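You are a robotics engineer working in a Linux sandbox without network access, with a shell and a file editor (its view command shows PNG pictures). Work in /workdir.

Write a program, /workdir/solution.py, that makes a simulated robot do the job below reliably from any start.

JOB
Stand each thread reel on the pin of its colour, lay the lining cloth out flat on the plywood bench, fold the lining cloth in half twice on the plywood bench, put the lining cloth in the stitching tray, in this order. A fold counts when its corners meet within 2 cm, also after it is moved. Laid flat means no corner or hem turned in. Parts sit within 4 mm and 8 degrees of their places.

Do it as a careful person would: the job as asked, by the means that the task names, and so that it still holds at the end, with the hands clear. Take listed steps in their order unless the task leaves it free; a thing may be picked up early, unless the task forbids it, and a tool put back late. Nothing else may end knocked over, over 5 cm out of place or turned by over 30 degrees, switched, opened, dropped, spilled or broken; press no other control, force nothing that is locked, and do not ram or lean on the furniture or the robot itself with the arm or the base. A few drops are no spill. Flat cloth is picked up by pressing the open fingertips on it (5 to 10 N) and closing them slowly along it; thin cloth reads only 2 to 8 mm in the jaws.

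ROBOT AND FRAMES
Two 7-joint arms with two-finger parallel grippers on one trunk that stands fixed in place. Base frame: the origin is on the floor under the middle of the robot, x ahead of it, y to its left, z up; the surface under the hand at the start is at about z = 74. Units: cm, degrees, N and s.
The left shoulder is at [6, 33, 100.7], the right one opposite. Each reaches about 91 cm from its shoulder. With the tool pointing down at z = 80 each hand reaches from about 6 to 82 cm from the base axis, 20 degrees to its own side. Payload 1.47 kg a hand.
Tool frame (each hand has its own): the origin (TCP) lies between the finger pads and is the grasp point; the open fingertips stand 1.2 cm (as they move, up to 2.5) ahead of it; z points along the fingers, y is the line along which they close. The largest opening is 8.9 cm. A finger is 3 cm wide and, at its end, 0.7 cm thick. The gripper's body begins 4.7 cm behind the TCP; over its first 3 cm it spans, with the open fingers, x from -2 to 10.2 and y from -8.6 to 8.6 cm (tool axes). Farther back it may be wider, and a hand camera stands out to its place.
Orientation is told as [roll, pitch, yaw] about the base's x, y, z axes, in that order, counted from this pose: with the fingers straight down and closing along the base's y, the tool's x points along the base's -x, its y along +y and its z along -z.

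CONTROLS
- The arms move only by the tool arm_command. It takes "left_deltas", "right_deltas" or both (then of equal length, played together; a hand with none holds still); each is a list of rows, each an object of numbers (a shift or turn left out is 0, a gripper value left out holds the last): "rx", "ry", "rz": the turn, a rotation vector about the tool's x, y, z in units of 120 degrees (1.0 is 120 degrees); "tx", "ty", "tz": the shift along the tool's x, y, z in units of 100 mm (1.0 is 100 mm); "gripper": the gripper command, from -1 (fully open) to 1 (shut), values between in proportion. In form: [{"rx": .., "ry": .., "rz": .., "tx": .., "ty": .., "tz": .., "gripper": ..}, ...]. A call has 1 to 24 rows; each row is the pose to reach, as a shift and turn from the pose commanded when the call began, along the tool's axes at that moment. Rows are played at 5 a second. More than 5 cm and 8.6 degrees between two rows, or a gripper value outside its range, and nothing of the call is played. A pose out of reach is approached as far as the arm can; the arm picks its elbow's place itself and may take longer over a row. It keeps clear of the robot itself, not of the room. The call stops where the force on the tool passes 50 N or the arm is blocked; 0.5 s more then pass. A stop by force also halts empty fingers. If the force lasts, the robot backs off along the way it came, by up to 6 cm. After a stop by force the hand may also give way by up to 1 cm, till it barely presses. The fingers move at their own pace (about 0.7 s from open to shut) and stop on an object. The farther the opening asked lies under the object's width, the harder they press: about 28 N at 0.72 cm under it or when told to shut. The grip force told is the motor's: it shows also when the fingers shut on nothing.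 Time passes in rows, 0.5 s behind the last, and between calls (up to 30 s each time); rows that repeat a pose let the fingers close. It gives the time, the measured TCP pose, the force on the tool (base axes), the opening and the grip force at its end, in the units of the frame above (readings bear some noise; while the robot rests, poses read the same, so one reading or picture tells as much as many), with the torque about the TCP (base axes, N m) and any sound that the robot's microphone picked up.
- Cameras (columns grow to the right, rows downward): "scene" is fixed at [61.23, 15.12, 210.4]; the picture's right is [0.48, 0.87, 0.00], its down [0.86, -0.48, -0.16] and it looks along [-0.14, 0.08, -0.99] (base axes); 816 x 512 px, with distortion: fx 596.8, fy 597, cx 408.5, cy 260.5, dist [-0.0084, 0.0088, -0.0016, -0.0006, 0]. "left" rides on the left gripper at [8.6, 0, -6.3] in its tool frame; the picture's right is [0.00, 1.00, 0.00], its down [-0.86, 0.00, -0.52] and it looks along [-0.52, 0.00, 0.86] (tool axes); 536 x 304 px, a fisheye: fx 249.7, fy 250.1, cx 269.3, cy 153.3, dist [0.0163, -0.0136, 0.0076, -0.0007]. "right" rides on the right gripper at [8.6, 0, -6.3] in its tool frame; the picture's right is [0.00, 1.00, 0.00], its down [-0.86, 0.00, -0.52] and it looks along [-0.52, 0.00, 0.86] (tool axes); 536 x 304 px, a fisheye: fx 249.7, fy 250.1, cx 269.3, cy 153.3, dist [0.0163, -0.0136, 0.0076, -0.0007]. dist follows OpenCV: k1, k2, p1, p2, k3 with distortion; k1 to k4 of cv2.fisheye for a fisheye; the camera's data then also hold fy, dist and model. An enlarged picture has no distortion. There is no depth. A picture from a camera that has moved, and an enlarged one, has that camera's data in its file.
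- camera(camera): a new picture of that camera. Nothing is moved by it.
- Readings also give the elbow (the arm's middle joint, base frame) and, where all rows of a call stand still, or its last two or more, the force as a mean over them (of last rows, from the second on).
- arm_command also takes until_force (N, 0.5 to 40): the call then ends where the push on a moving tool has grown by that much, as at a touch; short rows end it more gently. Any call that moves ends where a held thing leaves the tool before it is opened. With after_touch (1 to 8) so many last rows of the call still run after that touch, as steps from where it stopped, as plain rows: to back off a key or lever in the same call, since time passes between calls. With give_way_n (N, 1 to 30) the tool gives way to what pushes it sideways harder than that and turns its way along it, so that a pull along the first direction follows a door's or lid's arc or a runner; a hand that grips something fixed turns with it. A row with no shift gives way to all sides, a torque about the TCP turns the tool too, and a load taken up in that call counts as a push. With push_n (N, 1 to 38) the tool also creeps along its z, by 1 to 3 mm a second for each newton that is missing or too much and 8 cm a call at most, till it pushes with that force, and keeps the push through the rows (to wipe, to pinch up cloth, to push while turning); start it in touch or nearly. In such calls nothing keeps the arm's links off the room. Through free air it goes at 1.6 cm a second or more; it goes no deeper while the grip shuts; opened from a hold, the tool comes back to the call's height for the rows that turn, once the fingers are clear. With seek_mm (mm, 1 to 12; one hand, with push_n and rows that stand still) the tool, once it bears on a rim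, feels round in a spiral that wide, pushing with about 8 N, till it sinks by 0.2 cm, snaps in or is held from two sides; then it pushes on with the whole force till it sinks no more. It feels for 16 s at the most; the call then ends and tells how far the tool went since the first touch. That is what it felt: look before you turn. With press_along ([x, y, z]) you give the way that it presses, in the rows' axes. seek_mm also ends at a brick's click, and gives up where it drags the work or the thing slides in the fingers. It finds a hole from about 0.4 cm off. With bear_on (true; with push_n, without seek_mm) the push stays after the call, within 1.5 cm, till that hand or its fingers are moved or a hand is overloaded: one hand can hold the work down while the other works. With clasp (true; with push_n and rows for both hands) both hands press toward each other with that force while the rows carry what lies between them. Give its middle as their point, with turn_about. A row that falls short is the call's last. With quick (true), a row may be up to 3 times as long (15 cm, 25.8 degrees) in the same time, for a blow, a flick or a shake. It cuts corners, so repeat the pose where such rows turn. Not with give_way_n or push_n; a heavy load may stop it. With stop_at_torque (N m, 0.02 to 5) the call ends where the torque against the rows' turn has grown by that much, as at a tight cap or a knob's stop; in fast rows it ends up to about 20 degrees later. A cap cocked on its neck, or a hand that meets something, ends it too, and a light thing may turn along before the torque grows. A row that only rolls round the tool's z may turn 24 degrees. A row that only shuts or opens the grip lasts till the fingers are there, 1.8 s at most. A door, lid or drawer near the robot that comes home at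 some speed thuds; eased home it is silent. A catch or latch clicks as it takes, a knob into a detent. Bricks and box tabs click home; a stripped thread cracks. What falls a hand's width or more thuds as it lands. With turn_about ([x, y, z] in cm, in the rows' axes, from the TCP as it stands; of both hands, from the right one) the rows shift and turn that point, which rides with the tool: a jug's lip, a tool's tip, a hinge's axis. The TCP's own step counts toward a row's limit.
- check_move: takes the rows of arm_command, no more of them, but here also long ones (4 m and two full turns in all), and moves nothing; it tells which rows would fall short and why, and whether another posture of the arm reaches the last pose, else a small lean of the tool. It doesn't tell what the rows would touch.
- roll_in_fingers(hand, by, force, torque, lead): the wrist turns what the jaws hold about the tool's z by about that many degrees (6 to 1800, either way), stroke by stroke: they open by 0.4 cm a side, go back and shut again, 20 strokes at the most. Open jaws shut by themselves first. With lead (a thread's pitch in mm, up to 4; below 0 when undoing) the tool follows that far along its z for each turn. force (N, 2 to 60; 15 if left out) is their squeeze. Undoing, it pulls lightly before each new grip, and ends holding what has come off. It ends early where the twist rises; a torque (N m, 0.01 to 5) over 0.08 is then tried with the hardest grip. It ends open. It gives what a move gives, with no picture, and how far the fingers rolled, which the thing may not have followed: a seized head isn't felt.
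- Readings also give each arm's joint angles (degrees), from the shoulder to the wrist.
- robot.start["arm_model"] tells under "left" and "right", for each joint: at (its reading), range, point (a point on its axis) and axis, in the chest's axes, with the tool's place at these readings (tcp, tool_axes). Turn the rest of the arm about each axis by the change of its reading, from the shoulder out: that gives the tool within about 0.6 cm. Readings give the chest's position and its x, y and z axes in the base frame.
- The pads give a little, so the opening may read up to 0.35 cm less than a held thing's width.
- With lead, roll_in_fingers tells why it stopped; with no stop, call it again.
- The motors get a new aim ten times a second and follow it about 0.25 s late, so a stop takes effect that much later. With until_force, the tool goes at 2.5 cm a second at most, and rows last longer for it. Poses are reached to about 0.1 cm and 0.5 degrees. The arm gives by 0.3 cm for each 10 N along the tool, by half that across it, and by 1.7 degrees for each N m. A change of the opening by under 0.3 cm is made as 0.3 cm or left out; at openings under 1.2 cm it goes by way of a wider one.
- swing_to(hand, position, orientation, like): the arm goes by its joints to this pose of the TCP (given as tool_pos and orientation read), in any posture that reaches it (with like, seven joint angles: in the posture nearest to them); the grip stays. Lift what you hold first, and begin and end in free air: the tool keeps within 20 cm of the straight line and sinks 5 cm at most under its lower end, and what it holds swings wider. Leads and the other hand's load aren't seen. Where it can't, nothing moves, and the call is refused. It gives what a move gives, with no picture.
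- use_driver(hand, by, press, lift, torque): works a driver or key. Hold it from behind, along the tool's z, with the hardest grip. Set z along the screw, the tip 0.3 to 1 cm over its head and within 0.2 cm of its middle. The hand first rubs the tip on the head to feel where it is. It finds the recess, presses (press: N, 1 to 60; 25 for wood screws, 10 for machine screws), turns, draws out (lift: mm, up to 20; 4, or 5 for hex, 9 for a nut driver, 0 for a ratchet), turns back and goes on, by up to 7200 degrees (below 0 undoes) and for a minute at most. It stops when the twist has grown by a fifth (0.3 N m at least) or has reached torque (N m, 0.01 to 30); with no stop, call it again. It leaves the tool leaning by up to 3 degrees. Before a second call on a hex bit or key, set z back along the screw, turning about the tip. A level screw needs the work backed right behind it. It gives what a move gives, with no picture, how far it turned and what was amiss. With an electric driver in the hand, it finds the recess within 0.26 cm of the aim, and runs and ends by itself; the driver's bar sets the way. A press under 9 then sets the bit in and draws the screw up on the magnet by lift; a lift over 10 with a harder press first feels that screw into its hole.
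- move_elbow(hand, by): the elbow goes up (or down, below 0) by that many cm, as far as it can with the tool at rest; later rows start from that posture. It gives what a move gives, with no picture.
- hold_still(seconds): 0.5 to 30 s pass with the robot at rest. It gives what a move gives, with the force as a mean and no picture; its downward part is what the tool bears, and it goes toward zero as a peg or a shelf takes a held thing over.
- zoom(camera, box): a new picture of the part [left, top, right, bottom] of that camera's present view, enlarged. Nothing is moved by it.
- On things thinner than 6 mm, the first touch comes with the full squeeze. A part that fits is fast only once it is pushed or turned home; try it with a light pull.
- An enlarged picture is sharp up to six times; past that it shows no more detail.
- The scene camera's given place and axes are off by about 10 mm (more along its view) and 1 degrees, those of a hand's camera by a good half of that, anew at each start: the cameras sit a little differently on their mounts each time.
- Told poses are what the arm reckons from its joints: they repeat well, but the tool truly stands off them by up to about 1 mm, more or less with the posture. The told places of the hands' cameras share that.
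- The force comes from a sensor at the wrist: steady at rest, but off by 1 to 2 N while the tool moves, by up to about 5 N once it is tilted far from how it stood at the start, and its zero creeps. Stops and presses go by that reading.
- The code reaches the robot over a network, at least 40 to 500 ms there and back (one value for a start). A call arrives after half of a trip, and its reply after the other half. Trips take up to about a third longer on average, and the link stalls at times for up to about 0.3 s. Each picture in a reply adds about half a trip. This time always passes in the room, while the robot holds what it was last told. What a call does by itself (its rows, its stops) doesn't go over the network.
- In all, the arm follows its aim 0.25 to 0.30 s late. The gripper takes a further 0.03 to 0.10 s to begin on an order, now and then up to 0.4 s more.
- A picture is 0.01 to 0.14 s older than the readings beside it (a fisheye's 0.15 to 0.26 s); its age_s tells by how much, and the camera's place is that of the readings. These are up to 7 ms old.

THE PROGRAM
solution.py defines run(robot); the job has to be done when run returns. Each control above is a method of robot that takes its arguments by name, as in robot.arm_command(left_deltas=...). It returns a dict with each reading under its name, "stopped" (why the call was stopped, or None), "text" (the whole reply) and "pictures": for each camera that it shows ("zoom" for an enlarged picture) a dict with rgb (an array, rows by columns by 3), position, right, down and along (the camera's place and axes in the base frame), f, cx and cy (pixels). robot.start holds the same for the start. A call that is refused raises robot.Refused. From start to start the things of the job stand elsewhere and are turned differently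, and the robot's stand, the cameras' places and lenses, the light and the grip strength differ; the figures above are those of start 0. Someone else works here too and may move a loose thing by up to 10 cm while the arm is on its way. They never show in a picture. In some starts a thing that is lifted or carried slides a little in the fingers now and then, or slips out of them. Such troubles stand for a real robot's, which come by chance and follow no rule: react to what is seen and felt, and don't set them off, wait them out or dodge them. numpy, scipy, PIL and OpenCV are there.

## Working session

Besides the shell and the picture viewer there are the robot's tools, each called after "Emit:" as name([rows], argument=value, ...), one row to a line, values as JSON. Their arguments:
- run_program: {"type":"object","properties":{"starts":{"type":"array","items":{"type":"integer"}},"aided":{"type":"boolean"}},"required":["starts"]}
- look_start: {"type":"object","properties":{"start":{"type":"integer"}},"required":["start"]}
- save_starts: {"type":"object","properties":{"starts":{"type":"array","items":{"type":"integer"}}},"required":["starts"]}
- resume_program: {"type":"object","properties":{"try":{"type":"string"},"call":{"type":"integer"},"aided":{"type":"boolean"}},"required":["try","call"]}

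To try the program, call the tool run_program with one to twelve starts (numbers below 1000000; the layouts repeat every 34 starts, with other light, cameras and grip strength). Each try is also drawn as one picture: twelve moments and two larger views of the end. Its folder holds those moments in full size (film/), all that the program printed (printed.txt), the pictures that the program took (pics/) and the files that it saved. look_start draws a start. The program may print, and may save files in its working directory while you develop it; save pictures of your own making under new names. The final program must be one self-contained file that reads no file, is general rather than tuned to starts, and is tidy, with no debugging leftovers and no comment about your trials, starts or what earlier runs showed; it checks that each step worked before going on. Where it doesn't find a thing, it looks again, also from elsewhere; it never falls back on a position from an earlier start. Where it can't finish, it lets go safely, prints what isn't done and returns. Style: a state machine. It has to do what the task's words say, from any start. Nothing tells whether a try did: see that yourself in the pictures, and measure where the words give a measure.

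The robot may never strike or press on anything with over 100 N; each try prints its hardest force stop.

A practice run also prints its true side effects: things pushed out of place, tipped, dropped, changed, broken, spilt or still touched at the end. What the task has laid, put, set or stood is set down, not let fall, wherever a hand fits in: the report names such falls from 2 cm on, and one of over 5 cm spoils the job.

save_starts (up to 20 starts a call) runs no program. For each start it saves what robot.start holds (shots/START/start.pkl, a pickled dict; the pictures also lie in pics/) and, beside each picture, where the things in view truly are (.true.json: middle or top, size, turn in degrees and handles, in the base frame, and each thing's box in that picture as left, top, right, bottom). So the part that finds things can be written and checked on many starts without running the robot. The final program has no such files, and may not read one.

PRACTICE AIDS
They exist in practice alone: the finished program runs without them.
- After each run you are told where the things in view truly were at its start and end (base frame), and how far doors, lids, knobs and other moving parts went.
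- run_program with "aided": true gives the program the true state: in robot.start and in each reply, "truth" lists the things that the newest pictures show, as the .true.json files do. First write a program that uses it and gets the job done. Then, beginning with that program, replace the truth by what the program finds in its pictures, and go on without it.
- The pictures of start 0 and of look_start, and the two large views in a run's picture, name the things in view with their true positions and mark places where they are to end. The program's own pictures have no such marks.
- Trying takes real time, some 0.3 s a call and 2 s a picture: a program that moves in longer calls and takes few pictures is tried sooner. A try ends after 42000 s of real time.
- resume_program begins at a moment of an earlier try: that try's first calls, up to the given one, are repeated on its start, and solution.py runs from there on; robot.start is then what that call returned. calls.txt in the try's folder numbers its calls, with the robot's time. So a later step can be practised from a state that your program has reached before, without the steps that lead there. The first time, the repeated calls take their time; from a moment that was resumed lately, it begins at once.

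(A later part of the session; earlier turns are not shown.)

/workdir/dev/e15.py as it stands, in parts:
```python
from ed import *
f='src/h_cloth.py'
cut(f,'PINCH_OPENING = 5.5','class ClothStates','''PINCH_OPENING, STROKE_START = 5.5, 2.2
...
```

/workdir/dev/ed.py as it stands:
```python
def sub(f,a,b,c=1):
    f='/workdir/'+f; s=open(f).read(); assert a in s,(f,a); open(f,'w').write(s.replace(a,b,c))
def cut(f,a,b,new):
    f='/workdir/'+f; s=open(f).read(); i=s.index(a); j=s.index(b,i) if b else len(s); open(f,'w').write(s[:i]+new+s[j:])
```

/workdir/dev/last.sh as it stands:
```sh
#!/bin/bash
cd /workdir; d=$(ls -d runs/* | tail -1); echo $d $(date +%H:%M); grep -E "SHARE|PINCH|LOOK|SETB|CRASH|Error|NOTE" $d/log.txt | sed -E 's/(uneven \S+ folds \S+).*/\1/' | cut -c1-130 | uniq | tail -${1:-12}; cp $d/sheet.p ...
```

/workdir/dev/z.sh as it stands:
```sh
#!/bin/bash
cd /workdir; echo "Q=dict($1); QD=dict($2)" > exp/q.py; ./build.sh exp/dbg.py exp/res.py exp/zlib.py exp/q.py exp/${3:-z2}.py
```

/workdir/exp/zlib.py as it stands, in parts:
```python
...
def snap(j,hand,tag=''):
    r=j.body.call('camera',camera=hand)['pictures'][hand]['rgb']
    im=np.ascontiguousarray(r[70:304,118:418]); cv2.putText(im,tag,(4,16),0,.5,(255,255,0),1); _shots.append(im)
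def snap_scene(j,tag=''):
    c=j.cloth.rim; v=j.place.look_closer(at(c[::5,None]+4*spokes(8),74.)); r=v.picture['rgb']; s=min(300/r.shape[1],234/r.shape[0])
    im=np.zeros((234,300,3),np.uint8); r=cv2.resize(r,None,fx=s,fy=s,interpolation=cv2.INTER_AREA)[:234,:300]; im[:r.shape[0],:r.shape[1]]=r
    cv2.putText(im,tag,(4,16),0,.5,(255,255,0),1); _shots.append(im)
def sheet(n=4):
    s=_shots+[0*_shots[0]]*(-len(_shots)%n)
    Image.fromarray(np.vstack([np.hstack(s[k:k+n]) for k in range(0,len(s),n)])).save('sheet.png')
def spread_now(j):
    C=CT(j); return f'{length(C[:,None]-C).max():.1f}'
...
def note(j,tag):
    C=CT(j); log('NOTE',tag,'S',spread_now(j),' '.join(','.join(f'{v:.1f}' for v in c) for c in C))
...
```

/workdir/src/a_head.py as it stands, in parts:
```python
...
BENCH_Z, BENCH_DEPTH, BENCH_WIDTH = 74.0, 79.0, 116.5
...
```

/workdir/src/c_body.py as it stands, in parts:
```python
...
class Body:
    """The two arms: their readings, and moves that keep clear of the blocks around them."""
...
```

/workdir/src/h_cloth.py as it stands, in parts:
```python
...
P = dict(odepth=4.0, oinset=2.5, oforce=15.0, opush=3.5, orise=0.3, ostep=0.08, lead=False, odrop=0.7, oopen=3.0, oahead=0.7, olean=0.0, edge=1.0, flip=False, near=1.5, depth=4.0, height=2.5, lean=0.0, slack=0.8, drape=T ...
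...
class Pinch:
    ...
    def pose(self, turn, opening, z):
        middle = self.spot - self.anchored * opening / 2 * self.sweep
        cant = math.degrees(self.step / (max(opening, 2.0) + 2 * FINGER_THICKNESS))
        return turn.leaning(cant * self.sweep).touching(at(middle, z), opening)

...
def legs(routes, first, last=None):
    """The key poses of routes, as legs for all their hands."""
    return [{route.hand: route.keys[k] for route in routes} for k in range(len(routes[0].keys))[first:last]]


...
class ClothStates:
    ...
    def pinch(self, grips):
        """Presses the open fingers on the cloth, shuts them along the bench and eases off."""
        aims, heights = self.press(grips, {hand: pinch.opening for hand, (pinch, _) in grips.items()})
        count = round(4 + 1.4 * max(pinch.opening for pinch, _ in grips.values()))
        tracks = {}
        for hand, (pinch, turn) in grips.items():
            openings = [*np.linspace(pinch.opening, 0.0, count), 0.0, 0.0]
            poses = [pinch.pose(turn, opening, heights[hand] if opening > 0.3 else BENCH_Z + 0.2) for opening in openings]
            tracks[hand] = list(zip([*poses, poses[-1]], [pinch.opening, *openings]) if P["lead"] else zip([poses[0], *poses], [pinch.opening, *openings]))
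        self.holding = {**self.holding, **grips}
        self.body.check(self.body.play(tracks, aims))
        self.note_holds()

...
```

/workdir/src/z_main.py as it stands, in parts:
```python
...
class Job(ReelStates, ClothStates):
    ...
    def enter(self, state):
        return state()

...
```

```bash
cd /workdir; cat src/a_head.py src/c_body.py src/z_main.py
```

```text
import itertools
import math
from collections import Counter
from contextlib import suppress
from dataclasses import dataclass, replace
from functools import cached_property

import cv2
import numpy as np
from scipy import ndimage
from scipy.interpolate import BPoly
from scipy.optimize import least_squares
from scipy.spatial.transform import Rotation

HANDS = ("left", "right")
SIDE = {"left": 1.0, "right": -1.0}
OTHER = {"left": "right", "right": "left"}
UP = np.array([0.0, 0.0, 1.0])
MAX_OPENING = 8.9

# Sizes of the things of the job, in cm.
BENCH_Z, BENCH_DEPTH, BENCH_WIDTH = 74.0, 79.0, 116.5
BOARD_HALF, BOARD_THICKNESS = (15.0, 4.0), 0.9
REEL_RADIUS, REEL_HEIGHT, BORE_RADIUS = 1.5, 5.6, 0.46
TRAY_HALF, TRAY_RIM_Z, TRAY_FLOOR_Z = (14.0, 19.0), 77.5, 74.5
TRAY_BAY, TRAY_BAY_HALF = (0.0, -3.5), (13.0, 14.5)
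BAY_TO_OUTSIDE = (14.0, 22.5, 14.0, 15.5)  # the second is over the pins
PIN_ROW, PIN_SPACING, PIN_TOP_Z = 14.7, 5.4, 79.5
DISC_RADIUS, DISC_Z = 2.2, 76.0
SEATED_TOP_Z = DISC_Z + REEL_HEIGHT
CLOTH_SIDES, CLOTH_THICKNESS = (37.1, 43.0), 0.2
COLOURS = ("pink", "black", "white", "blue", "yellow")


def unit(v):
    v = np.asarray(v, float)
    return v / np.maximum(np.linalg.norm(v, axis=-1, keepdims=True), 1e-9)


def length(v):
    return np.linalg.norm(np.asarray(v, float), axis=-1)


def wrap(angle):
    return (angle + 180.0) % 360.0 - 180.0


def bearing(v):
    return math.degrees(math.atan2(v[1], v[0]))


def way(angle):
    return np.array([math.cos(math.radians(angle)), math.sin(math.radians(angle))])


def across(v):
    return np.array([-v[1], v[0]])


def at(xy, z):
    """Points of the plan, put at a height."""
    xy = np.asarray(xy, float)[..., :2]
    return np.concatenate([xy, np.broadcast_to(np.asarray(z, float)[..., None], xy.shape[:-1] + (1,))], -1)


def turning(vector):
    """The matrix of a rotation vector in degrees."""
    return cv2.Rodrigues(np.radians(np.asarray(vector, float)))[0]


def spokes(count):
    angles = np.arange(count) * 2 * np.pi / count
    return np.column_stack([np.cos(angles), np.sin(angles)])


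# ---------------------------------------------------------------- motion

SWIVELS = (0.0, -25.0, 25.0)


class Setback(Exception):
    """A step has not gone as planned; the state machine looks again and decides anew."""


class NoWay(Setback):
    """An arm can't get where it should; it has touched nothing."""


def block(centre, half=(0.0, 0.0), top=300.0, bottom=0.0, yaw=0.0, rounding=0.0):
    """An upright obstacle: a box in the plan, grown by rounding."""
    return [centre[0], centre[1], *half, *way(yaw), rounding, bottom, top]


def gaps(points, blocks):
    """The distance of each point from the nearest block; below zero inside."""
    nearest = np.full(points.shape[:-1], np.inf)
    for x, y, half_x, half_y, c, s, rounding, bottom, top in blocks:
        dx, dy = points[..., 0] - x, points[..., 1] - y
        a, b = np.abs(c * dx + s * dy) - half_x, np.abs(c * dy - s * dx) - half_y
        side = np.hypot(np.maximum(a, 0), np.maximum(b, 0)) + np.minimum(np.maximum(a, b), 0) - rounding
        over = np.maximum(points[..., 2] - top, bottom - points[..., 2])
        gap = np.hypot(np.maximum(side, 0), np.maximum(over, 0)) + np.minimum(np.maximum(side, over), 0)
        nearest = np.minimum(nearest, gap)
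    return nearest


def apart(balls, other_balls):
    """The room to spare between the balls of the two arms, for each pair of postures."""
    (middles, radii), (others, other_radii) = balls, other_balls
    squares = (np.square(middles).sum(2)[:, :, None] + np.square(others).sum(2)[:, None]
               - 2 * middles @ others.transpose(0, 2, 1))
    return (np.sqrt(np.maximum(squares, 0)) - radii[:, None] - other_radii).min((1, 2)) - 2.0


def between(keys, counts):
    """The poses along key poses, so many to each leg."""
    return [a.blend(b, k / n) for a, b, n in zip(keys, keys[1:], counts) for k in range(1, n + 1)]


def steps_needed(a, b, shift, turn):
    turned = abs(b.heading - a.heading) + length(np.subtract(b.lean, a.lean))
    return max(1, math.ceil(max(length(b.pos - a.pos) / shift, turned / turn)))


def leg_counts(options):
    """How many poses each leg needs to be checked at, whichever of the options is taken."""
    return np.max([[steps_needed(a, b, 4.0, 12.0) for a, b in zip(keys, keys[1:])]
                   for _, keys, *_ in options], 0).astype(int)


@dataclass
class Route:
    """Key poses for a hand, the postures along them, and the least room to spare in cm."""
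    hand: str
    keys: list
    postures: np.ndarray
    room: float
    cost: float
    note: object = None

    @property
    def price(self):
        return self.cost + 40 * max(0.0, 1.0 - self.room)


def total_price(routes):
    return sum(route.price for route in routes)


class Body:
    """The two arms: their readings, and moves that keep clear of the blocks around them."""

    MARGINS = np.repeat([2.0, 0.7, 0.1], [len(ARM_BALLS), len(HAND_BALLS), 2 * len(FINGER_BALLS)])

    def __init__(self, robot):
        self.robot = robot
        self.readings = dict(robot.start)
        self.arm = {h: Arm(h, robot.start["chest position"]) for h in HANDS}

    def call(self, control, **arguments):
        reply = getattr(self.robot, control)(**arguments)
        self.readings.update(reply)
        return reply

    @staticmethod
    def check(reply):
        if reply["stopped"]:
            raise Setback(reply["stopped"])

    def opening(self, hand):
        return self.readings[hand + "_width"]

    def force(self, hand):
        return np.array(self.readings[hand + "_ft_force"])

    def wrench(self, hand):
        return np.concatenate([self.force(hand), self.readings[hand + "_wrist_torque"]])

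    def joints(self, hand):
        return np.array(self.readings[hand + "_joint angles"], float)

    def pose(self, hand):
        """The measured pose; its heading is unwound as the wrist joint is."""
        turn = Rotation.from_euler("xyz", self.readings[hand + "_orientation"], degrees=True)
        pose = Pose.from_axes(self.readings[hand + "_tool_pos"], turn.as_matrix() * [-1.0, 1.0, -1.0])
        return self.arm[hand].unwound(pose, self.joints(hand)[6])

    # Planning.

    def room(self, hand, postures, opening, blocks, other=None):
        """For each posture, the room to spare among blocks and beside the other arm's postures."""
        middles, radii = self.arm[hand].balls(postures.reshape(-1, 7), opening)
        spare = gaps(middles, blocks) - radii - self.MARGINS
        solid = len(ARM_BALLS) + len(HAND_BALLS)
        above = middles[:, :solid, 2] - BENCH_Z - (radii + self.MARGINS)[:solid]
        hand_and_upper_arm = ((middles[:, len(ARM_BALLS):], radii[len(ARM_BALLS):]), (middles[:, :UPPER_ARM], radii[:UPPER_ARM]))
        room = np.min([spare.min(1), above.min(1), apart(*hand_and_upper_arm) + 1.0], 0)
        if other is not None:
            room = np.minimum(room, apart((middles, radii), self.arm[OTHER[hand]].balls(other.reshape(-1, 7), opening)))
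        return room.reshape(postures.shape[:-1])

    def routes(self, hand, options, opening, blocks, other=None, counts=None, onward=False):
        """The routes for those options that a hand can follow, from any posture or onward from its
        present one. An option is a cost, a list of key poses and perhaps a note."""
        arm = self.arm[hand]
        if onward:
            swivels, first = np.zeros(len(options)), np.tile(self.joints(hand), (len(options), 1))
        else:
            swivels = np.repeat(SWIVELS, len(options))
            first, reached = arm.solve([option[1][0] for option in options] * len(SWIVELS), swivels)
            options = list(itertools.compress(options * len(SWIVELS), reached))
            swivels, first = swivels[reached], first[reached]
        if not options:
            return []
        counts = leg_counts(options) if counts is None else counts
        postures, kept = arm.follow(first, [between(option[1], counts) for option in options])
        if not kept.any():
            return []
        rooms = self.room(hand, postures[kept], opening, blocks, other).min(1)
        return [Route(hand, options[k][1], postures[k], room, options[k][0] + abs(swivels[k]) / 10, *options[k][2:])
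                for k, room in zip(np.flatnonzero(kept), rooms)]

    def clear_route(self, hand, options, opening, blocks, **how):
        """The cheapest route with room to spare, or None."""
        options = sorted(options, key=lambda option: option[0])
        for first in range(0, len(options), 40):
            routes = [r for r in self.routes(hand, options[first:first + 40], opening, blocks, **how) if r.room > 0]
            if routes:
                return min(routes, key=lambda route: route.price)
        return None

    def best_route(self, hand, options, opening, blocks):
        """The same beside the other arm as it stands; there has to be one."""
        route = self.clear_route(hand, options, opening, blocks, other=self.joints(OTHER[hand]))
        if route is None:
            raise NoWay(f"no clear route for the {hand} hand")
        return route

    def routes_together(self, options, opening, blocks, **how):
        """The cheapest routes that hands can follow in step, given options for each; none if there are none."""
        counts = leg_counts(itertools.chain(*options.values()))
        choices = []
        for hand in sorted(options, reverse=True):
            choices.append([route for route in self.routes(hand, options[hand], opening, blocks, counts=counts, **how)
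                            if route.room > 0])
            if not choices[-1]:
                return []
        balls = {id(route): self.arm[route.hand].balls(route.postures, opening) for route in itertools.chain(*choices)}
        for routes in sorted(itertools.product(*choices), key=total_price)[:400]:
            first = routes[0]
            if all(apart(balls[id(first)], balls[id(route)]).min() > 0 for route in routes[1:]):
                return list(routes)
        return []

    def swing_room(self, hand, starts, ends, blocks):
        """The room to spare along swings between postures."""
        shares = np.linspace(0.0, 1.0, 17)[:, None]
        postures = starts[:, None] * (1 - shares) + ends[:, None] * shares
        return self.room(hand, postures, self.opening(hand), blocks, self.joints(OTHER[hand]))

    # Moving.

    def swing(self, hand, posture, splits=3):
        """Goes to a posture by the joints, in parts if the tool would stray far from a straight line."""
        arm = self.arm[hand]
        postures = np.linspace(self.joints(hand), posture, 9)
        pos, axes = arm.tool(*arm.links(postures))
        strays = length(pos - np.linspace(pos[0], pos[-1], 9)).max() > 19 or pos[:, 2].min() < pos[::8, 2].min() - 4
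        if not (strays and splits):
            orientation = Rotation.from_matrix(axes[-1] * [-1.0, 1.0, -1.0]).as_euler("xyz", degrees=True)
            try:
                return self.check(self.call("swing_to", hand=hand, position=pos[-1].tolist(),
                                            orientation=orientation.tolist(), like=posture.tolist()))
            except self.robot.Refused as refusal:
                if not splits:
                    raise NoWay(str(refusal)) from refusal
        self.swing(hand, postures[4], splits - 1)
        return self.swing(hand, posture, splits - 1)

    def travel(self, route, blocks):
        """Swings a hand to the beginning of a route, by way of another posture if need be."""
        hand, arm = route.hand, self.arm[route.hand]
        start, end = self.joints(hand)[None], route.postures[:1]
        direct = self.swing_room(hand, start, end, blocks)[0]
        needed = min(direct[0] - 0.5, direct[-1] - 0.5, 0.0)
        if direct.min() < needed:
            here, there = self.pose(hand), route.keys[0]
            poses = [here.blend(there, t).shifted([ahead, aside, up]) for aside in (0.0, -12.0)
                     for ahead in (0.0, 10.0, -12.0) for up in (4.0, 10.0, -5.0, 18.0) for t in (0.5, 0.0, 1.0)]
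            stops, reached = arm.solve(poses * len(SWIVELS), np.repeat(SWIVELS, len(poses)))
            followed, kept = arm.follow(start.repeat(len(poses), 0), [between([here, pose], [8]) for pose in poses])
            stops, reached = np.vstack([stops, followed[:, -1]]), np.concatenate([reached, kept])
            room = np.minimum(self.swing_room(hand, start, stops, blocks), self.swing_room(hand, stops, end, blocks))
            room = np.where(reached, np.minimum(room.min(1), needed), -np.inf)
            if max(room.max(), direct.min()) < needed - 1.0:
                raise NoWay(f"no clear way for the {hand} arm")
            if room.max() > direct.min():
                self.swing(hand, stops[room.argmax()])
        self.swing(hand, end[0])

    def raise_elbow(self, hand):
        """Brings an elbow that has drifted aside back up; the tool stays where it is."""
        if abs(self.joints(hand)[2]) > 25.0:
            with suppress(self.robot.Refused):
                self.call("move_elbow", hand=hand, by=12.0)

    def withdraw(self, hand, height, blocks):
        """Takes a hand up to a height, by the way that leaves most room."""
        here = self.pose(hand)
        ends = [here.at_height(max(height, here.pos[2])).shifted(by) for by in [(0.0, 0.0), *5.0 * spokes(8)]]
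        starts = np.tile(self.joints(hand), (len(ends), 1))
        postures, kept = self.arm[hand].follow(starts, [between([here, end], [6]) for end in ends])
        room = self.room(hand, postures, self.opening(hand), blocks, self.joints(OTHER[hand]))
        self.attempt({hand: ends[np.argmax(np.minimum(room, 0.0).mean(1) + kept)]}, speed=12.0)

    def play(self, tracks, aims=None, **options):
        """Plays lists of (pose, opening), a list for each hand, and returns the last reply. Hands
        that press on something go on from the aims that they were last given."""
        count = len(next(iter(tracks.values())))
        aims = aims or {h: self.pose(h) for h in tracks}
        for first in range(0, count, 24):
            rows = {h + "_deltas": self.rows(t[first - 1][0] if first else aims[h], t[first:first + 24])
                    for h, t in tracks.items()}
            reply = self.call("arm_command", **rows, **options)
            if reply["stopped"]:
                break
        return reply

    @staticmethod
    def rows(now, track):
        back = now.axes.T
        rows = []
        for pose, opening in track:
            shift = back @ (pose.pos - now.pos) / 10.0
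            turn = Rotation.from_matrix(back @ pose.axes).as_rotvec(degrees=True) / 120.0
            row = dict(zip(("tx", "ty", "tz", "rx", "ry", "rz"), map(float, (*shift, *turn))))
            if opening is not None:
                row["gripper"] = float(np.clip(1.0 - 2.0 * opening / MAX_OPENING, -1.0, 1.0))
            rows.append(row)
        return rows

    def attempt(self, *legs, speed=22.0, **options):
        """Goes through legs and returns the last reply. A leg maps hands to poses and may hold
        "speed" (cm/s), "open" (hands to openings) and "wait" (seconds at its end)."""
        hands = [h for h in HANDS if any(h in leg or h in leg.get("open", {}) for leg in legs)]
        last = {h: self.pose(h) for h in hands}
        tracks = {h: [] for h in hands}
        for leg in legs:
            goal = {h: leg.get(h, last[h]) for h in hands}
            count = max(steps_needed(last[h], goal[h], leg.get("speed", speed) / 5.0, 7.5) for h in hands)
            for h in hands:
                poses = between([last[h], goal[h]], [count]) + [goal[h]] * round(5 * leg.get("wait", 0))
                tracks[h] += [(pose, leg.get("open", {}).get(h)) for pose in poses]
            last = goal
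        return self.play(tracks, **options)

    def move(self, *legs, **options):
        """The same for a move that must not be stopped."""
        self.check(self.attempt(*legs, **options))


# ---------------------------------------------------------------- the state machine

MOST_STATES, MOST_SETBACKS, MOST_SECONDS = 400, 40, 3000.0
CLOTH_STEPS = ("laid out flat", "folded once", "folded twice", "in the stitching tray")


class Job(ReelStates, ClothStates):
    """Each state does one step, checks it and returns the next state. A setback leads to the
    fallback state of the present part of the job."""

    def __init__(self, robot):
        self.body = Body(robot)
        self.place = Workplace(self.body)
        self.fallback = self.survey
        self.tries = Counter()
        self.colour = self.hand = self.tilt = self.spot = self.lying = None
        self.last_seen = at(self.place.corner + [25.0, 95.0], BENCH_Z)
        self.gripping, self.barred = False, []
        self.cloth = self.crease = None
        self.holding = {}
        self.folds = self.cloth_steps = 0

    def run(self):
        state = self.survey
        for _ in range(MOST_STATES):
            if not state or self.tries["setbacks"] > MOST_SETBACKS or self.body.readings["time_s"] > MOST_SECONDS:
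                break
            try:
                state = self.enter(state)
            except (Setback, self.body.robot.Refused):
                self.tries["setbacks"] += 1
                state = self.fallback
        if state:
            self.give_up()
        for colour in set(COLOURS) - self.place.seated:
            print(f"Not done: the {colour} reel is not on its pin.")
        for step in CLOTH_STEPS[self.cloth_steps:]:
            print(f"Not done: the lining cloth is not {step}.")

    def enter(self, state):
        return state()

    def give_up(self):
        """Sets down what a hand holds and takes both hands up."""
        body = self.body
        holders = [self.hand] if self.gripping else list(self.holding)
        with suppress(Setback, body.robot.Refused):
            if holders:
                body.attempt({hand: body.pose(hand).at_height(BENCH_Z + 3.5) for hand in holders}, until_force=3)
            body.attempt({"open": dict.fromkeys(HANDS, PINCH_OPENING), "wait": 0.8})
            for hand in HANDS:
                body.withdraw(hand, TRAVEL_Z, self.place.furniture())


def run(robot):
    Job(robot).run()
```

```bash
cd /workdir; cat exp/dbg.py exp/res.py exp/quick.py exp/x10.py; cat src/e_outline.py
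```

```text
import time as _time, json as _json, traceback as _tb
np.set_printoptions(precision=2,suppress=True,linewidth=200)
_t0=_time.time()
_log=open('log.txt','w')
_n=[0]
LIMIT=[3300,900]
class _Watchdog(BaseException): pass
_states=[0]; _cloth=[0]
def log(*a,**k): print(*a,file=_log,flush=True,**k)
def truth(b,name): return [t for t in b.readings.get('truth',[]) if t['name']==name]
def cloth_truth(b):
    c=truth(b,'lining cloth')
    return c[0] if c else None
_jl=open('joints.jsonl','w')
_call=Body.call
def _logged(self,control,**a):
    if _time.time()-_t0>LIMIT[0] or _n[0]>LIMIT[1]:
        log('WATCHDOG'); raise _Watchdog()
    _n[0]+=1; before={h:self.joints(h) for h in HANDS}
    try: r=_call(self,control,**a)
    except self.robot.Refused as e:
        log(f'  #{_n[0]} REFUSED',e); raise
    _jl.write(_json.dumps({'n':_n[0],'control':control,'args':a,**{k:v for k,v in r.items() if k not in('pictures',)}})+'\n'); _jl.flush()
    if control in('camera','zoom'):
        log(f"  #{_n[0]} {control} {a['camera']}")
        for p in r['pictures'].values(): p['n']=_n[0]
        return r
    s=f"  #{_n[0]} [{r.get('time_s',0):.1f}s real {_time.time()-_t0:.0f} cpu {_time.process_time():.0f}] {control[:5]} { {k:v for k,v in a.items() if isinstance(v,(int,float))} or ''}"
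    for h in HANDS:
        if h+'_deltas' in a or a.get('hand')==h:
            p=self.pose(h); s+=f" {h[0].upper()} {p.pos} h{p.heading:.0f} l{np.round(p.lean)} w{self.opening(h)} F{self.force(h)} T{np.round(np.array(r[h+'_wrist_torque'])@p.axes,2)}"
            if 'like' in a: s+=f" dq {np.abs(self.joints(h)-before[h]).max():.0f} off {np.abs(self.joints(h)-a['like']).max():.1f}"
    log(s)
    ex=[l for l in r['text'].split('\n') if not l.startswith(('left_','right_','chest','time_s','left joints','right joints','taken','stops so far','hardest'))]
    if ex: log('       ',' '.join(ex)[:260])
    c=cloth_truth(self)
    if c and _cloth[0] and control=='arm_command': log('      C',' '.join(','.join(map(str,p)) for p in c['own_corners']),c['lies_open'],c['top_z'])
    return r
Body.call=_logged
_enter=Job.enter
def _entered(self,state):
    _states[0]+=1
    if _states[0]>600 or _time.time()-_t0>LIMIT[0]:
        log('WATCHDOG'); raise _Watchdog()
    log('STATE',state.__name__,*([self.colour,self.hand,self.tilt,self.spot] if 'reel' in state.__name__ else []))
    try: nxt=_enter(self,state)
    except (Setback,self.body.robot.Refused) as e:
        log('SETBACK',e); raise
    except Exception:
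        log('CRASH',_tb.format_exc()); raise
    if state.__name__=='begin_cloth': _cloth[0]=1
    if state.__name__=='look_at_cloth':
        o=self.cloth; c=cloth_truth(self.body)
        log(f'  LOOK #{_n[0]} area {o.area:.0f} sides {o.sides} uneven {o.unevenness:.1f} folds {self.cloth_steps-1 if self.cloth_steps else None} stuck {self.tries["stuck"]}',c and (c['lies_open'],c['own_corners']))
    if state.__name__ in('survey','begin_cloth'):
        p=self.place
        for c in p.cameras.values(): log('CAM',c.name,c.error)
        log('PLACE',p.corner,p.tray,p.board,p.standing)
        _json.dump({'cams':{c.name:[c.error.tolist(),c.wood.tolist()] for c in p.cameras.values()},'corner':p.corner.tolist(),'tray':[*p.tray.centre,p.tray.yaw],'board':p.board and [*p.board.centre,p.board.yaw]},open('calib.json','w'))
    if state.__name__=='find_reel': log('  LYING',self.lying,self.place.standing.get(self.colour))
    if self.body.readings.get('truth') and 'reel' in state.__name__ and state.__name__ not in('choose_reel','plan_reel'):
        log('  TRUTH',[(*t['centre'],t['tilt']) for t in truth(self.body,'thread reel')])
    return nxt
Job.enter=_entered
_pinch=Job.pinch
def _pinched(self,grips):
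    _pinch(self,grips)
    for h,(p,t) in grips.items(): log(f'  PINCH {h} spot {p.spot} in {bearing(p.sweep):.0f} ridge {not p.anchored} open {p.opening} F {p.force} h{t.heading:.0f} lean {np.round(t.lean)} -> w {self.body.opening(h)}')
Job.pinch=_pinched
_trail=Job.trail_down
def _trailed(self,routes,speed):
    r=routes[0]; d=r.keys[-3].tips-r.keys[-7].tips
    log(f'  TRAIL hands {len(routes)} dir {bearing(d):.0f} run {length(d[:2]):.0f}',*[f'{r.hand} {r.keys[-3].tips} h{r.keys[-3].heading:.0f} l{np.round(r.keys[-3].lean)}' for r in routes])
    _trail(self,routes,speed)
Job.trail_down=_trailed
_run=run
def run(robot):
    try: _run(robot)
    except _Watchdog: print('WATCHDOG')
_share=Pinch.anchor_share
def _shared(self,w):
    s=_share(self,w)
    if self.layered: log(f'  SHARE {self.spot.round()} F{w[2]:.0f} {s:.2f}')
    return s
Pinch.anchor_share=_shared

MOMENTS={'035_54:214': {'cams': {'scene': [[0.22043299486759615, -0.3550772660483711, 0.4424832158203254, 0.3586561301137584, 0.9675744669912706, -0.2493565285961421, 0.18512200081490748], [4.8948140144348145, 0.16216659545898438, -0.2533144950866699]], 'left': [[-0.3166910548586453, -0.052669923252704115, -0.13637172590731061, -0.03439784764310739, 0.33912569828910283, -0.11908812813830288, -0.02241302763852047], [5.0126800537109375, 0.1750936508178711, -0.3259315490722656]], 'right': [[0.05265500485750687, -0.044130326772984424, 0.8306796474143948, -0.3712822376145223, -0.33639716904266276, 0.7187610584525779, 0.16710556901437476], [4.993870258331299, 0.1497044563293457, -0.32964658737182617]]}, 'corner': [25.0, -57.5], 'tray': [53.54815093109147, -31.50142484233475, 252.96919265753937], 'board': [46.5, 39.5, 168.0], 't': 482.4}, '035_93:182': {'cams': {'scene': [[0.3304476358904907, 0.4821248492656807, 0.6748902995162331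, -0.7970148308191853, -0.28327399554543947, 1.3024038164120548, 0.17090015247492568], [4.947845458984375, 0.062131404876708984, -0.22957468032836914]], 'left': [[-0.3341664546879177, -0.06779566708673448, -0.42858091340537013, 0.20196311324037455, 0.09625833235748868, 0.31010081627975833, 0.10623061454298302], [4.894869327545166, 0.17612934112548828, -0.31287240982055664]], 'right': [[-0.10783043936141506, -0.4654520571298064, -0.31974551706459503, -0.6503885457080771, 0.7161676675657503, 0.8608204052150289, 0.2663308356065447], [5.006730556488037, 0.14884567260742188, -0.3067302703857422]]}, 'corner': [20.0, -62.0], 'tray': [61.83581770681502, -39.402380207342716, 259.39223174898507], 'board': [42.5, 36.0, 177.0], 't': 405.1}, '035_60:223': {'cams': {'scene': [[0.2623246521691955, 0.22589984466121704, -0.9395831283048236, 0.2208688826663211, 0.5018837729529452, 0.8493368858364111, -0.3095966169731269], [4.940126895904541, 0.10668420791625977, -0.2602829933166504]], 'left': [[0.13383782101050937, 0.05730362698435521, -0.3509025584765231, -0.2655622674539136, -0.18251522915648102, 0.1249647923205012, 0.07610065348861456], [5.003892421722412, 0.0912485122680664, -0.2682638168334961]], 'right': [[0.1800994165433404, 0.4267138758923428, -0.6678846027655043, -0.3067255119769834, -0.2968606091902107, -0.1324664398179537, -0.3721987553171732], [5.111556053161621, 0.09255123138427734, -0.2601323127746582]]}, 'corner': [25.0, -52.5], 'tray': [57.654865588575525, -25.647869967590292, 322.39335213053846], 'board': [44.0, 45.5, 165.0], 't': 539.0}, '035_37:221': {'cams': {'scene': [[-0.382197112594392, 0.21391488216668605, 1.0899340621468359, 0.3084475458441536, -0.45352104741728466, 0.2471589259263505, 0.1903622730041885], [5.11423921585083, 0.1639547348022461, -0.32277345657348633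]], 'left': [[-0.7579496202425925, -0.15082317279107657, 0.7454969797859736, -0.3091608158584396, 0.30661266037242696, -0.0445626257116484, 0.14412680795408225], [5.064444065093994, 0.12851905822753906, -0.3019247055053711]], 'right': [[-0.06213441340877511, -0.42575417543977434, 0.18233479940542777, -0.4197535976632633, 0.432260238918482, -0.2904259111195321, -0.3694437339128486], [5.01716423034668, 0.21227359771728516, -0.3352069854736328]]}, 'corner': [20.0, -57.5], 'tray': [56.37475762472631, -28.984090347678954, 21.698425303003155], 'board': [39.5, 39.5, 0.0], 't': 519.9}}
class _Proxy:
    def __init__(s,r,start): s._r,s.start=r,start
    def __getattr__(s,k): return getattr(s._r,k)
def resumed(robot):
    st=dict(robot.start); st.update(robot.hold_still(seconds=.5)); pics={}
    for c in('left','right','scene'):
        r=robot.camera(camera=c); pics[c]=r['pictures'][c]
    st['pictures']=pics; st['truth']=r.get('truth',[])
    name=min(MOMENTS,key=lambda k:abs(MOMENTS[k]['t']+2-st['time_s'])); M=MOMENTS[name]; log('MOMENT',name,st['time_s'])
    global find_bench,_t0
    _t0=_time.time()
    fb=find_bench; find_bench=lambda v:np.array(M['corner'])
    j=Job(_Proxy(robot,st)); p=j.place; find_bench=fb
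    for c,(e,w) in M['cams'].items(): p.cameras[c].error=np.array(e); p.cameras[c].wood=np.array(w,np.float32)
    p.doubt=0.; p.tray=Frame(np.array(M['tray'][:2]),M['tray'][2]); p.board=M['board'] and Frame(np.array(M['board'][:2]),M['board'][2])
    for t in truth(j.body,'stitching tray'):
        if 'centre' in t and length(np.array(t['centre'][:2])-p.tray.centre)>1.5: log('TRAY MOVED',t)
    for c,t in zip(COLOURS,truth(j.body,'thread reel')):
        if t['centre'][2]>78.5: p.seated=set(COLOURS)
        else: p.standing[c]=np.array(t['centre'])+[0,0,2.8]
    _json.dump({k:v for k,v in M.items() if k!='t'},open('calib.json','w'))
    j.begin_cloth(); _cloth[0]=1
    return name,j
def CT(j): return np.array(cloth_truth(j.body)['own_corners'])
def run(robot):
    try: experiment(*resumed(robot))
    except _Watchdog: print('WATCHDOG')
    except Exception: log('CRASH',_tb.format_exc()); print(_tb.format_exc()[-600:])

# practice only: stand the loose reels aside instead of pinning them
def _choose(self):
    p=self.place
    for c in COLOURS:
        if self.tries[c]<8 and (c not in p.standing or p.standing[c][1]<p.board.centre[1]-5):
            self.colour=c; self.tries[c]+=1
            if c not in p.standing: return self.find_reel
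            for tilt in GRIP_TILTS:
                if not self.reel_route('left',p.standing[c],tilt,REEL_OPENING): continue
                for x in (52,58,46,64,40):
                    s=at([x,p.board.centre[1]+10],79.6)
                    if min(length(s[:2]-t[:2]) for t in p.standing.values())>5 and self.reel_route('left',s,tilt,REEL_OPENING):
                        self.hand,self.tilt,self.spot='left',tilt,s; return self.take_reel
            return self.choose_reel
    return self.begin_cloth
_choose.__name__='choose_reel'
Job.choose_reel=_choose

LIMIT[:]=[2600,3000]
_rng=np.random.default_rng()
_c=lambda *a:a[_rng.integers(len(a))]
_lays=[0]
def draw():
    c=_c
    P.update(depth=c(3.5,4.,4.5),height=c(1.,2.5),edge=c(-.5,1.),slack=c(.3,1.2),flip=c(False,False,True),flat=.9 if _lays[0]<6 else 1.4)
    log('PARAM',P)
draw()
_look=Job.look_at_cloth
def _look2(self):
    n=_look(self)
    if n is None: log('DONE')
    if n==self.fold_hanging and _lays[0]<4: n=self.lift_cloth
    if n==self.draw_back: _lays[0]+=1
    else: draw()
    return n
_look2.__name__='look_at_cloth'
Job.look_at_cloth=_look2
_td=Job.trail_down
def _td2(self,routes,speed):
    _td(self,routes,speed)
    if not self.folds:
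        log('  SWEEPS',*[round(wrap(bearing(p.sweep)+self.body.pose(h).heading-t.heading)) for h,(p,t) in self.holding.items()])
Job.trail_down=_td2
MOST_SECONDS=9000


# ---------------------------------------------------------------- seeing the cloth

def cloth_share(seen):
    """From 0 beside the red cloth to 1 on it; a half on its edge."""
    return np.nan_to_num(np.clip(seen[..., 1] / 0.84, 0, 1) * (seen[..., 2] < 0.17 + 0.25 * seen[..., 1]))


def largest_patch(mask):
    labels, count = ndimage.label(ndimage.binary_opening(mask, iterations=2))
    if not count:
        return labels > 0
    patch = labels == 1 + np.bincount(labels.ravel())[1:].argmax()
    return ndimage.binary_fill_holes(ndimage.binary_dilation(patch, iterations=3, mask=mask))


def fit_line(points):
    """A point of the line through points, its way from first to last, and how far they stray from it."""
    middle = points.mean(0)
    _, spread, axes = np.linalg.svd(points - middle, full_matrices=False)
    return middle, axes[0] * np.sign(axes[0] @ (points[-1] - points[0]) + 1e-9), spread[1] / math.sqrt(len(points))


def crossing(a, a_way, b, b_way):
    return a + a_way * ((b - a) @ across(b_way)) / (a_way @ across(b_way) + 1e-9)


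@dataclass
class Tip:
    """A point of the cloth's outline that juts out. ways: along the outline, ahead and back.
    corner: where these would meet. quality: from 0 to 1, how much it looks like a free corner of the cloth."""
    index: int
    point: np.ndarray
    ways: tuple
    corner: np.ndarray
    quality: float


class Outline:
    """The cloth as a view shows it in the plan. rim: points around it, anticlockwise, STEP apart."""

    STEP = 0.25

    def __init__(self, view, low, high, z=BENCH_Z + CLOTH_THICKNESS):
        self.grid = Grid(low, high, 0.125)
        seen = cv2.GaussianBlur(np.nan_to_num(view.tones_at(self.grid.points(z))), (0, 0), 0.8)
        self.mask = largest_patch(cloth_share(seen) > 0.5)
        self.area = self.mask.sum() * self.grid.cell ** 2
        if self.area < 60.0:
            raise Setback("the lining cloth is not to be seen")
        contours, _ = cv2.findContours(self.mask.astype(np.uint8), cv2.RETR_EXTERNAL, cv2.CHAIN_APPROX_NONE)
        rim = ndimage.gaussian_filter1d(self.grid.place(max(contours, key=len)[:, 0, ::-1]), 1.0, axis=0, mode="wrap")
        run = np.concatenate([[0.0], np.cumsum(length(np.diff(rim, axis=0)))])
        self.rim = np.column_stack([np.interp(np.arange(0.0, run[-1], self.STEP), run, line) for line in rim.T])
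        self.depth = ndimage.distance_transform_edt(self.mask) * self.grid.cell
        lightness = seen[..., 0]
        self.creases = np.abs(cv2.GaussianBlur(lightness, (0, 0), 1.0) - cv2.GaussianBlur(lightness, (0, 0), 3.0))

    def stretch(self, index, start, end):
        """The rim's points between two distances along it from a point."""
        steps = np.linspace(start, end, round(abs(end - start) / self.STEP) + 1) / self.STEP
        return self.rim[(index + np.round(steps).astype(int)) % len(self.rim)]

    @cached_property
    def tips(self):
        ahead, back = unit(np.roll(self.rim, -8, 0) - self.rim), unit(self.rim - np.roll(self.rim, 8, 0))
        turn = np.degrees(np.arctan2((across(back.T).T * ahead).sum(1), (back * ahead).sum(1)))
        return [self.tip(k) for k in np.flatnonzero((turn > 30) & (turn == ndimage.maximum_filter1d(turn, 21, mode="wrap")))]

    def tip(self, index):
        (a, ahead, a_stray), (b, back, b_stray) = (fit_line(self.stretch(index, 0.75 * s, 5.0 * s)) for s in (1, -1))
        point = self.rim[index]
        angle = (bearing(back) - bearing(ahead)) % 360
        corner = crossing(a, ahead, b, back)
        blunt = length(corner - point)
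        inside = point + Grid((0.0, 0.0), (6.0, 6.0), 0.25).points(0.0)[..., :2] @ np.array([ahead, back])
        inside = inside[self.grid.read(self.depth, inside) > 0.9]
        creased = np.mean(self.grid.read(self.creases, inside) > 0.02) if len(inside) else 1.0
        quality = (np.interp(angle, (15, 50, 78, 100, 125, 160), (0.5, 0.8, 1.0, 1.0, 0.3, 0.1))
                   * np.interp(blunt, (0.4, 1.2), (1.0, 0.5))
                   * np.interp(a_stray + b_stray, (0.08, 0.3), (1.0, 0.6))
                   * np.interp(creased, (0.02, 0.3), (1.0, 0.6)))
        return Tip(index, point, (ahead, back), corner if blunt < 1.5 else point, float(quality))

    def worth(self, a, b):
        """How likely it is that the cloth falls open when it hangs from two tips: most of all if
        a whole edge runs from the one to the other."""
        apart = length(a.point - b.point)
        run = self.STEP * min((a.index - b.index) % len(self.rim), (b.index - a.index) % len(self.rim))
        whole = max(np.interp(run - side, (-9.0, -1.0, 1.0, 5.0), (0.0, 1.0, 1.0, 0.0)) * weight
                    for side, weight in zip(CLOTH_SIDES, (1.0, 0.85)))
        straight = np.interp(apart / run, (0.82, 0.95, 0.99), (0.0, 0.8, 1.0))
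        return (a.quality + b.quality + min(a.quality, b.quality)) * (0.4 + whole * straight) * min(apart / 32.0, 1.0)

    @cached_property
    def corners(self):
        """Those of the four-sided figure that fits the rim, anticlockwise."""
        corners = cv2.boxPoints(cv2.minAreaRect(self.rim.astype(np.float32))).astype(float)
        for tolerance in (3.0, 1.0):
            sides = []
            for a, b in zip(corners, np.roll(corners, -1, 0)):
                along, off = Frame(a, bearing(b - a)).local(self.rim).T
                near = (np.abs(off) < tolerance) & (along > tolerance) & (along < length(b - a) - tolerance)
                sides.append(fit_line(self.rim[near])[:2] if near.sum() > 20 else (a, unit(b - a)))
            corners = np.array([crossing(*sides[k - 1], *sides[k]) for k in range(4)])
        return corners

    def whole_corners(self):
        """Where the corners of a nearly flat cloth would be if none of it were turned in, each
        with the ways of its edges. What is missing is put on the more creased side."""
        box = cv2.boxPoints(cv2.minAreaRect(self.rim.astype(np.float32))).astype(float)
        frame = Frame(box.mean(0), bearing(box[1] - box[0]))
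        half = np.abs(frame.local(box[0]))
        cells = np.argwhere((self.creases > 0.02) & (self.depth > 0.9))
        creases = frame.local(self.grid.place(cells))
        ends = np.array([[(creases[:, k] * sign > half[k] - 7.0).sum() + 20.0 for k in (0, 1)] for sign in (-1, 1)]) ** 2
        sizes = min((np.array(CLOTH_SIDES)[::k] for k in (1, -1)),
                    key=lambda sizes: 10 * np.maximum(2 * half - sizes - 1.5, 0).sum() + np.abs(sizes - 2 * half) @ (1 - ends.sum(0) / ends.sum()))
        missing = np.maximum(sizes - 2 * half, 0.0) * ends / ends.sum(0)
        (a, b), (c, d) = -half - missing[0], half + missing[1]
        whole = frame.place([(a, b), (c, b), (c, d), (a, d)])
        if np.abs(np.sort(self.sides) - np.repeat(CLOTH_SIDES, 2)).max() < 0.8:
            whole = self.corners
        return [(whole[k], unit(whole[k - 3] - whole[k]), unit(whole[k - 1] - whole[k]), length(whole[k - 3] - whole[k]))
                for k in range(4)]

    def shortfall(self, point):
        """The way from a point to the cloth; none if it is on it."""
        inside = cv2.pointPolygonTest(self.rim.astype(np.float32), tuple(map(float, point)), False) > 0
        return (self.rim[length(self.rim - point).argmin()] - point) * (not inside)

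    @property
    def sides(self):
        return length(np.roll(self.corners, -1, 0) - self.corners)

    @property
    def unevenness(self):
        """How far the rim and its four-sided figure are apart at the most."""
        figure = self.corners.astype(np.float32)
        return max(max(abs(cv2.pointPolygonTest(figure, tuple(point), True)) for point in self.rim[::2]),
                   length(self.rim[:, None] - self.corners).min(0).max())
```

```bash
cd /workdir/dev; cat > /tmp/e.py <<'E'
from ed import *
sub('src/h_cloth.py','''            openings = [*np.linspace(pinch.opening, 0.0, count), 0.0, 0.0]
            poses = [pinch.pose(turn, opening, heights[hand] if opening > 0.3 else BENCH_Z + 0.2) for opening in openings]
            tracks[hand] = list(zip([*poses, poses[-1]], [pinch.opening, *openings]) if P["lead"] else zip([poses[0], *poses], [pinch.opening, *openings]))
''','''            steps = [(opening, heights[hand]) for opening in (pinch.opening, *np.linspace(pinch.opening, 0.0, count))]
            steps += [(0.0, heights[hand])] * 4 if pinch.layered else []
            steps = [(opening, z if pinch.layered or opening > 0.3 else BENCH_Z + 0.2) for opening, z in steps] + [(0.0, BENCH_Z + 0.2)] * 2
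            tracks[hand] = [(pinch.pose(turn, opening, z), opening) for opening, z in steps]
''')
E
PYTHONPATH=. python /tmp/e.py; cd ..; cat > exp/z6.py <<'E'
def experiment(name,j):
    P.update(Q); j.folds=1; j.enter(j.look_at_cloth)
    mv=Body.move
    def move(self,*legs,**k):
        if len(legs)>=4 and 'speed' in legs[0]:
            mv(self,*legs[:2],**k); note(j,'up')
            for h in j.holding: snap(j,h,h)
            return mv(self,*legs[2:],**k)
        mv(self,*legs,**k)
    Body.move=move
    j.enter(j.fold_over); Body.move=mv; n=j.enter(j.look_at_cloth); note(j,'F2'); snap_scene(j,spread_now(j)); sheet(5)
E
dev/z.sh "oforce=20." "" z6
```

```text
(no output)
```

Emit:
resume_program(try="035_start54", call=214, aided=true)

```text
start 54: the program ran to its end; ended at 526 s after 29 calls; force stops 0; side effects: none; picture: runs/046_start54/film.png
truly, at the start (base frame, cm): stitching tray middle [53.5, -31.5, 76.7], turned -107.0 degrees; thread reel middle [48.2, 25.4, 76.8], turned 66.0 degrees; thread reel middle [65.4, 40.9, 76.8], turned 28.0 degrees; thread reel middle [46.1, 39.0, 77.7], turned -103.0 degrees; thread reel middle [52.1, 37.6, 77.7], turned -103.0 degrees; thread reel middle [55.7, 26.3, 76.8], turned 60.0 degrees; lining cloth middle [50.4, 6.6, 76.1], its own corners [[56.4, 12.8, 74.1], [61.0, 2.3, 74.1], [47.2, -4.9, 74.1], [38.3, 17.3, 74.1]], 28% lying open; plywood bench top [64.5, 0.7, 74.0], turned -90.0 degrees; stitching tray top [50.1, -30.4, 74.5], turned -107.0 degrees; reel board middle [46.1, 39.0, 74.4], turned -103.0 degrees
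truly, at the end (base frame, cm): stitching tray middle [53.5, -31.5, 76.7], turned -107.0 degrees; thread reel middle [55.7, 44.8, 76.8], turned 81.0 degrees; thread reel middle [65.4, 40.9, 76.8], turned 28.0 degrees; thread reel middle [46.1, 39.0, 77.7], turned -103.0 degrees; thread reel middle [52.1, 37.6, 77.7], turned -103.0 degrees; thread reel middle [51.9, 49.4, 76.8], turned 87.0 degrees; lining cloth middle [47.9, 19.9, 74.4], its own corners [[36.9, 28.1, 74.1], [47.0, 14.9, 75.4], [38.0, 29.3, 75.8], [36.8, 27.6, 74.1]], 26% lying open; plywood bench top [64.5, 0.7, 74.0], turned -90.0 degrees; stitching tray top [50.1, -30.4, 74.5], turned -107.0 degrees; reel board middle [46.1, 39.0, 74.4], turned -103.0 degrees
```

```bash
cd /workdir; dev/last.sh 16
```

```text
runs/046_start54 03:29
  LOOK #2 area 825 sides [37.82 21.77 37.41 21.72] uneven 0.3 folds 1
  SHARE [40. -5.] F5 0.96
  SHARE [57. -5.] F2 0.88
  SHARE [40. -5.] F16 0.45
  SHARE [57. -5.] F12 0.73
  PINCH right spot [39.75 -4.67] in 90 ridge False open 5.5 F 20.0 h180 lean [-0. -0.] -> w 0.19
  PINCH left spot [57.02 -4.62] in 90 ridge False open 5.5 F 20.0 h0 lean [-7. -0.] -> w 0.38
NOTE pinched S 34.5 36.9,28.1,74.1 38.9,-6.3,74.1 37.5,-4.8,74.5 36.8,27.7,74.1
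NOTE up S 31.9 36.9,28.1,74.1 47.7,-1.9,74.1 37.4,3.3,84.1 36.8,27.7,74.1
NOTE down S 17.2 36.9,28.1,74.1 47.1,14.3,75.8 37.5,25.7,74.7 36.8,27.7,74.1
  LOOK #24 area 413 sides [18.96 22.19 18.56 21.39] uneven 0.8 folds 2
NOTE F2 S 17.0 36.9,28.1,74.1 47.0,14.9,75.4 38.0,29.3,75.8 36.8,27.6,74.1
```

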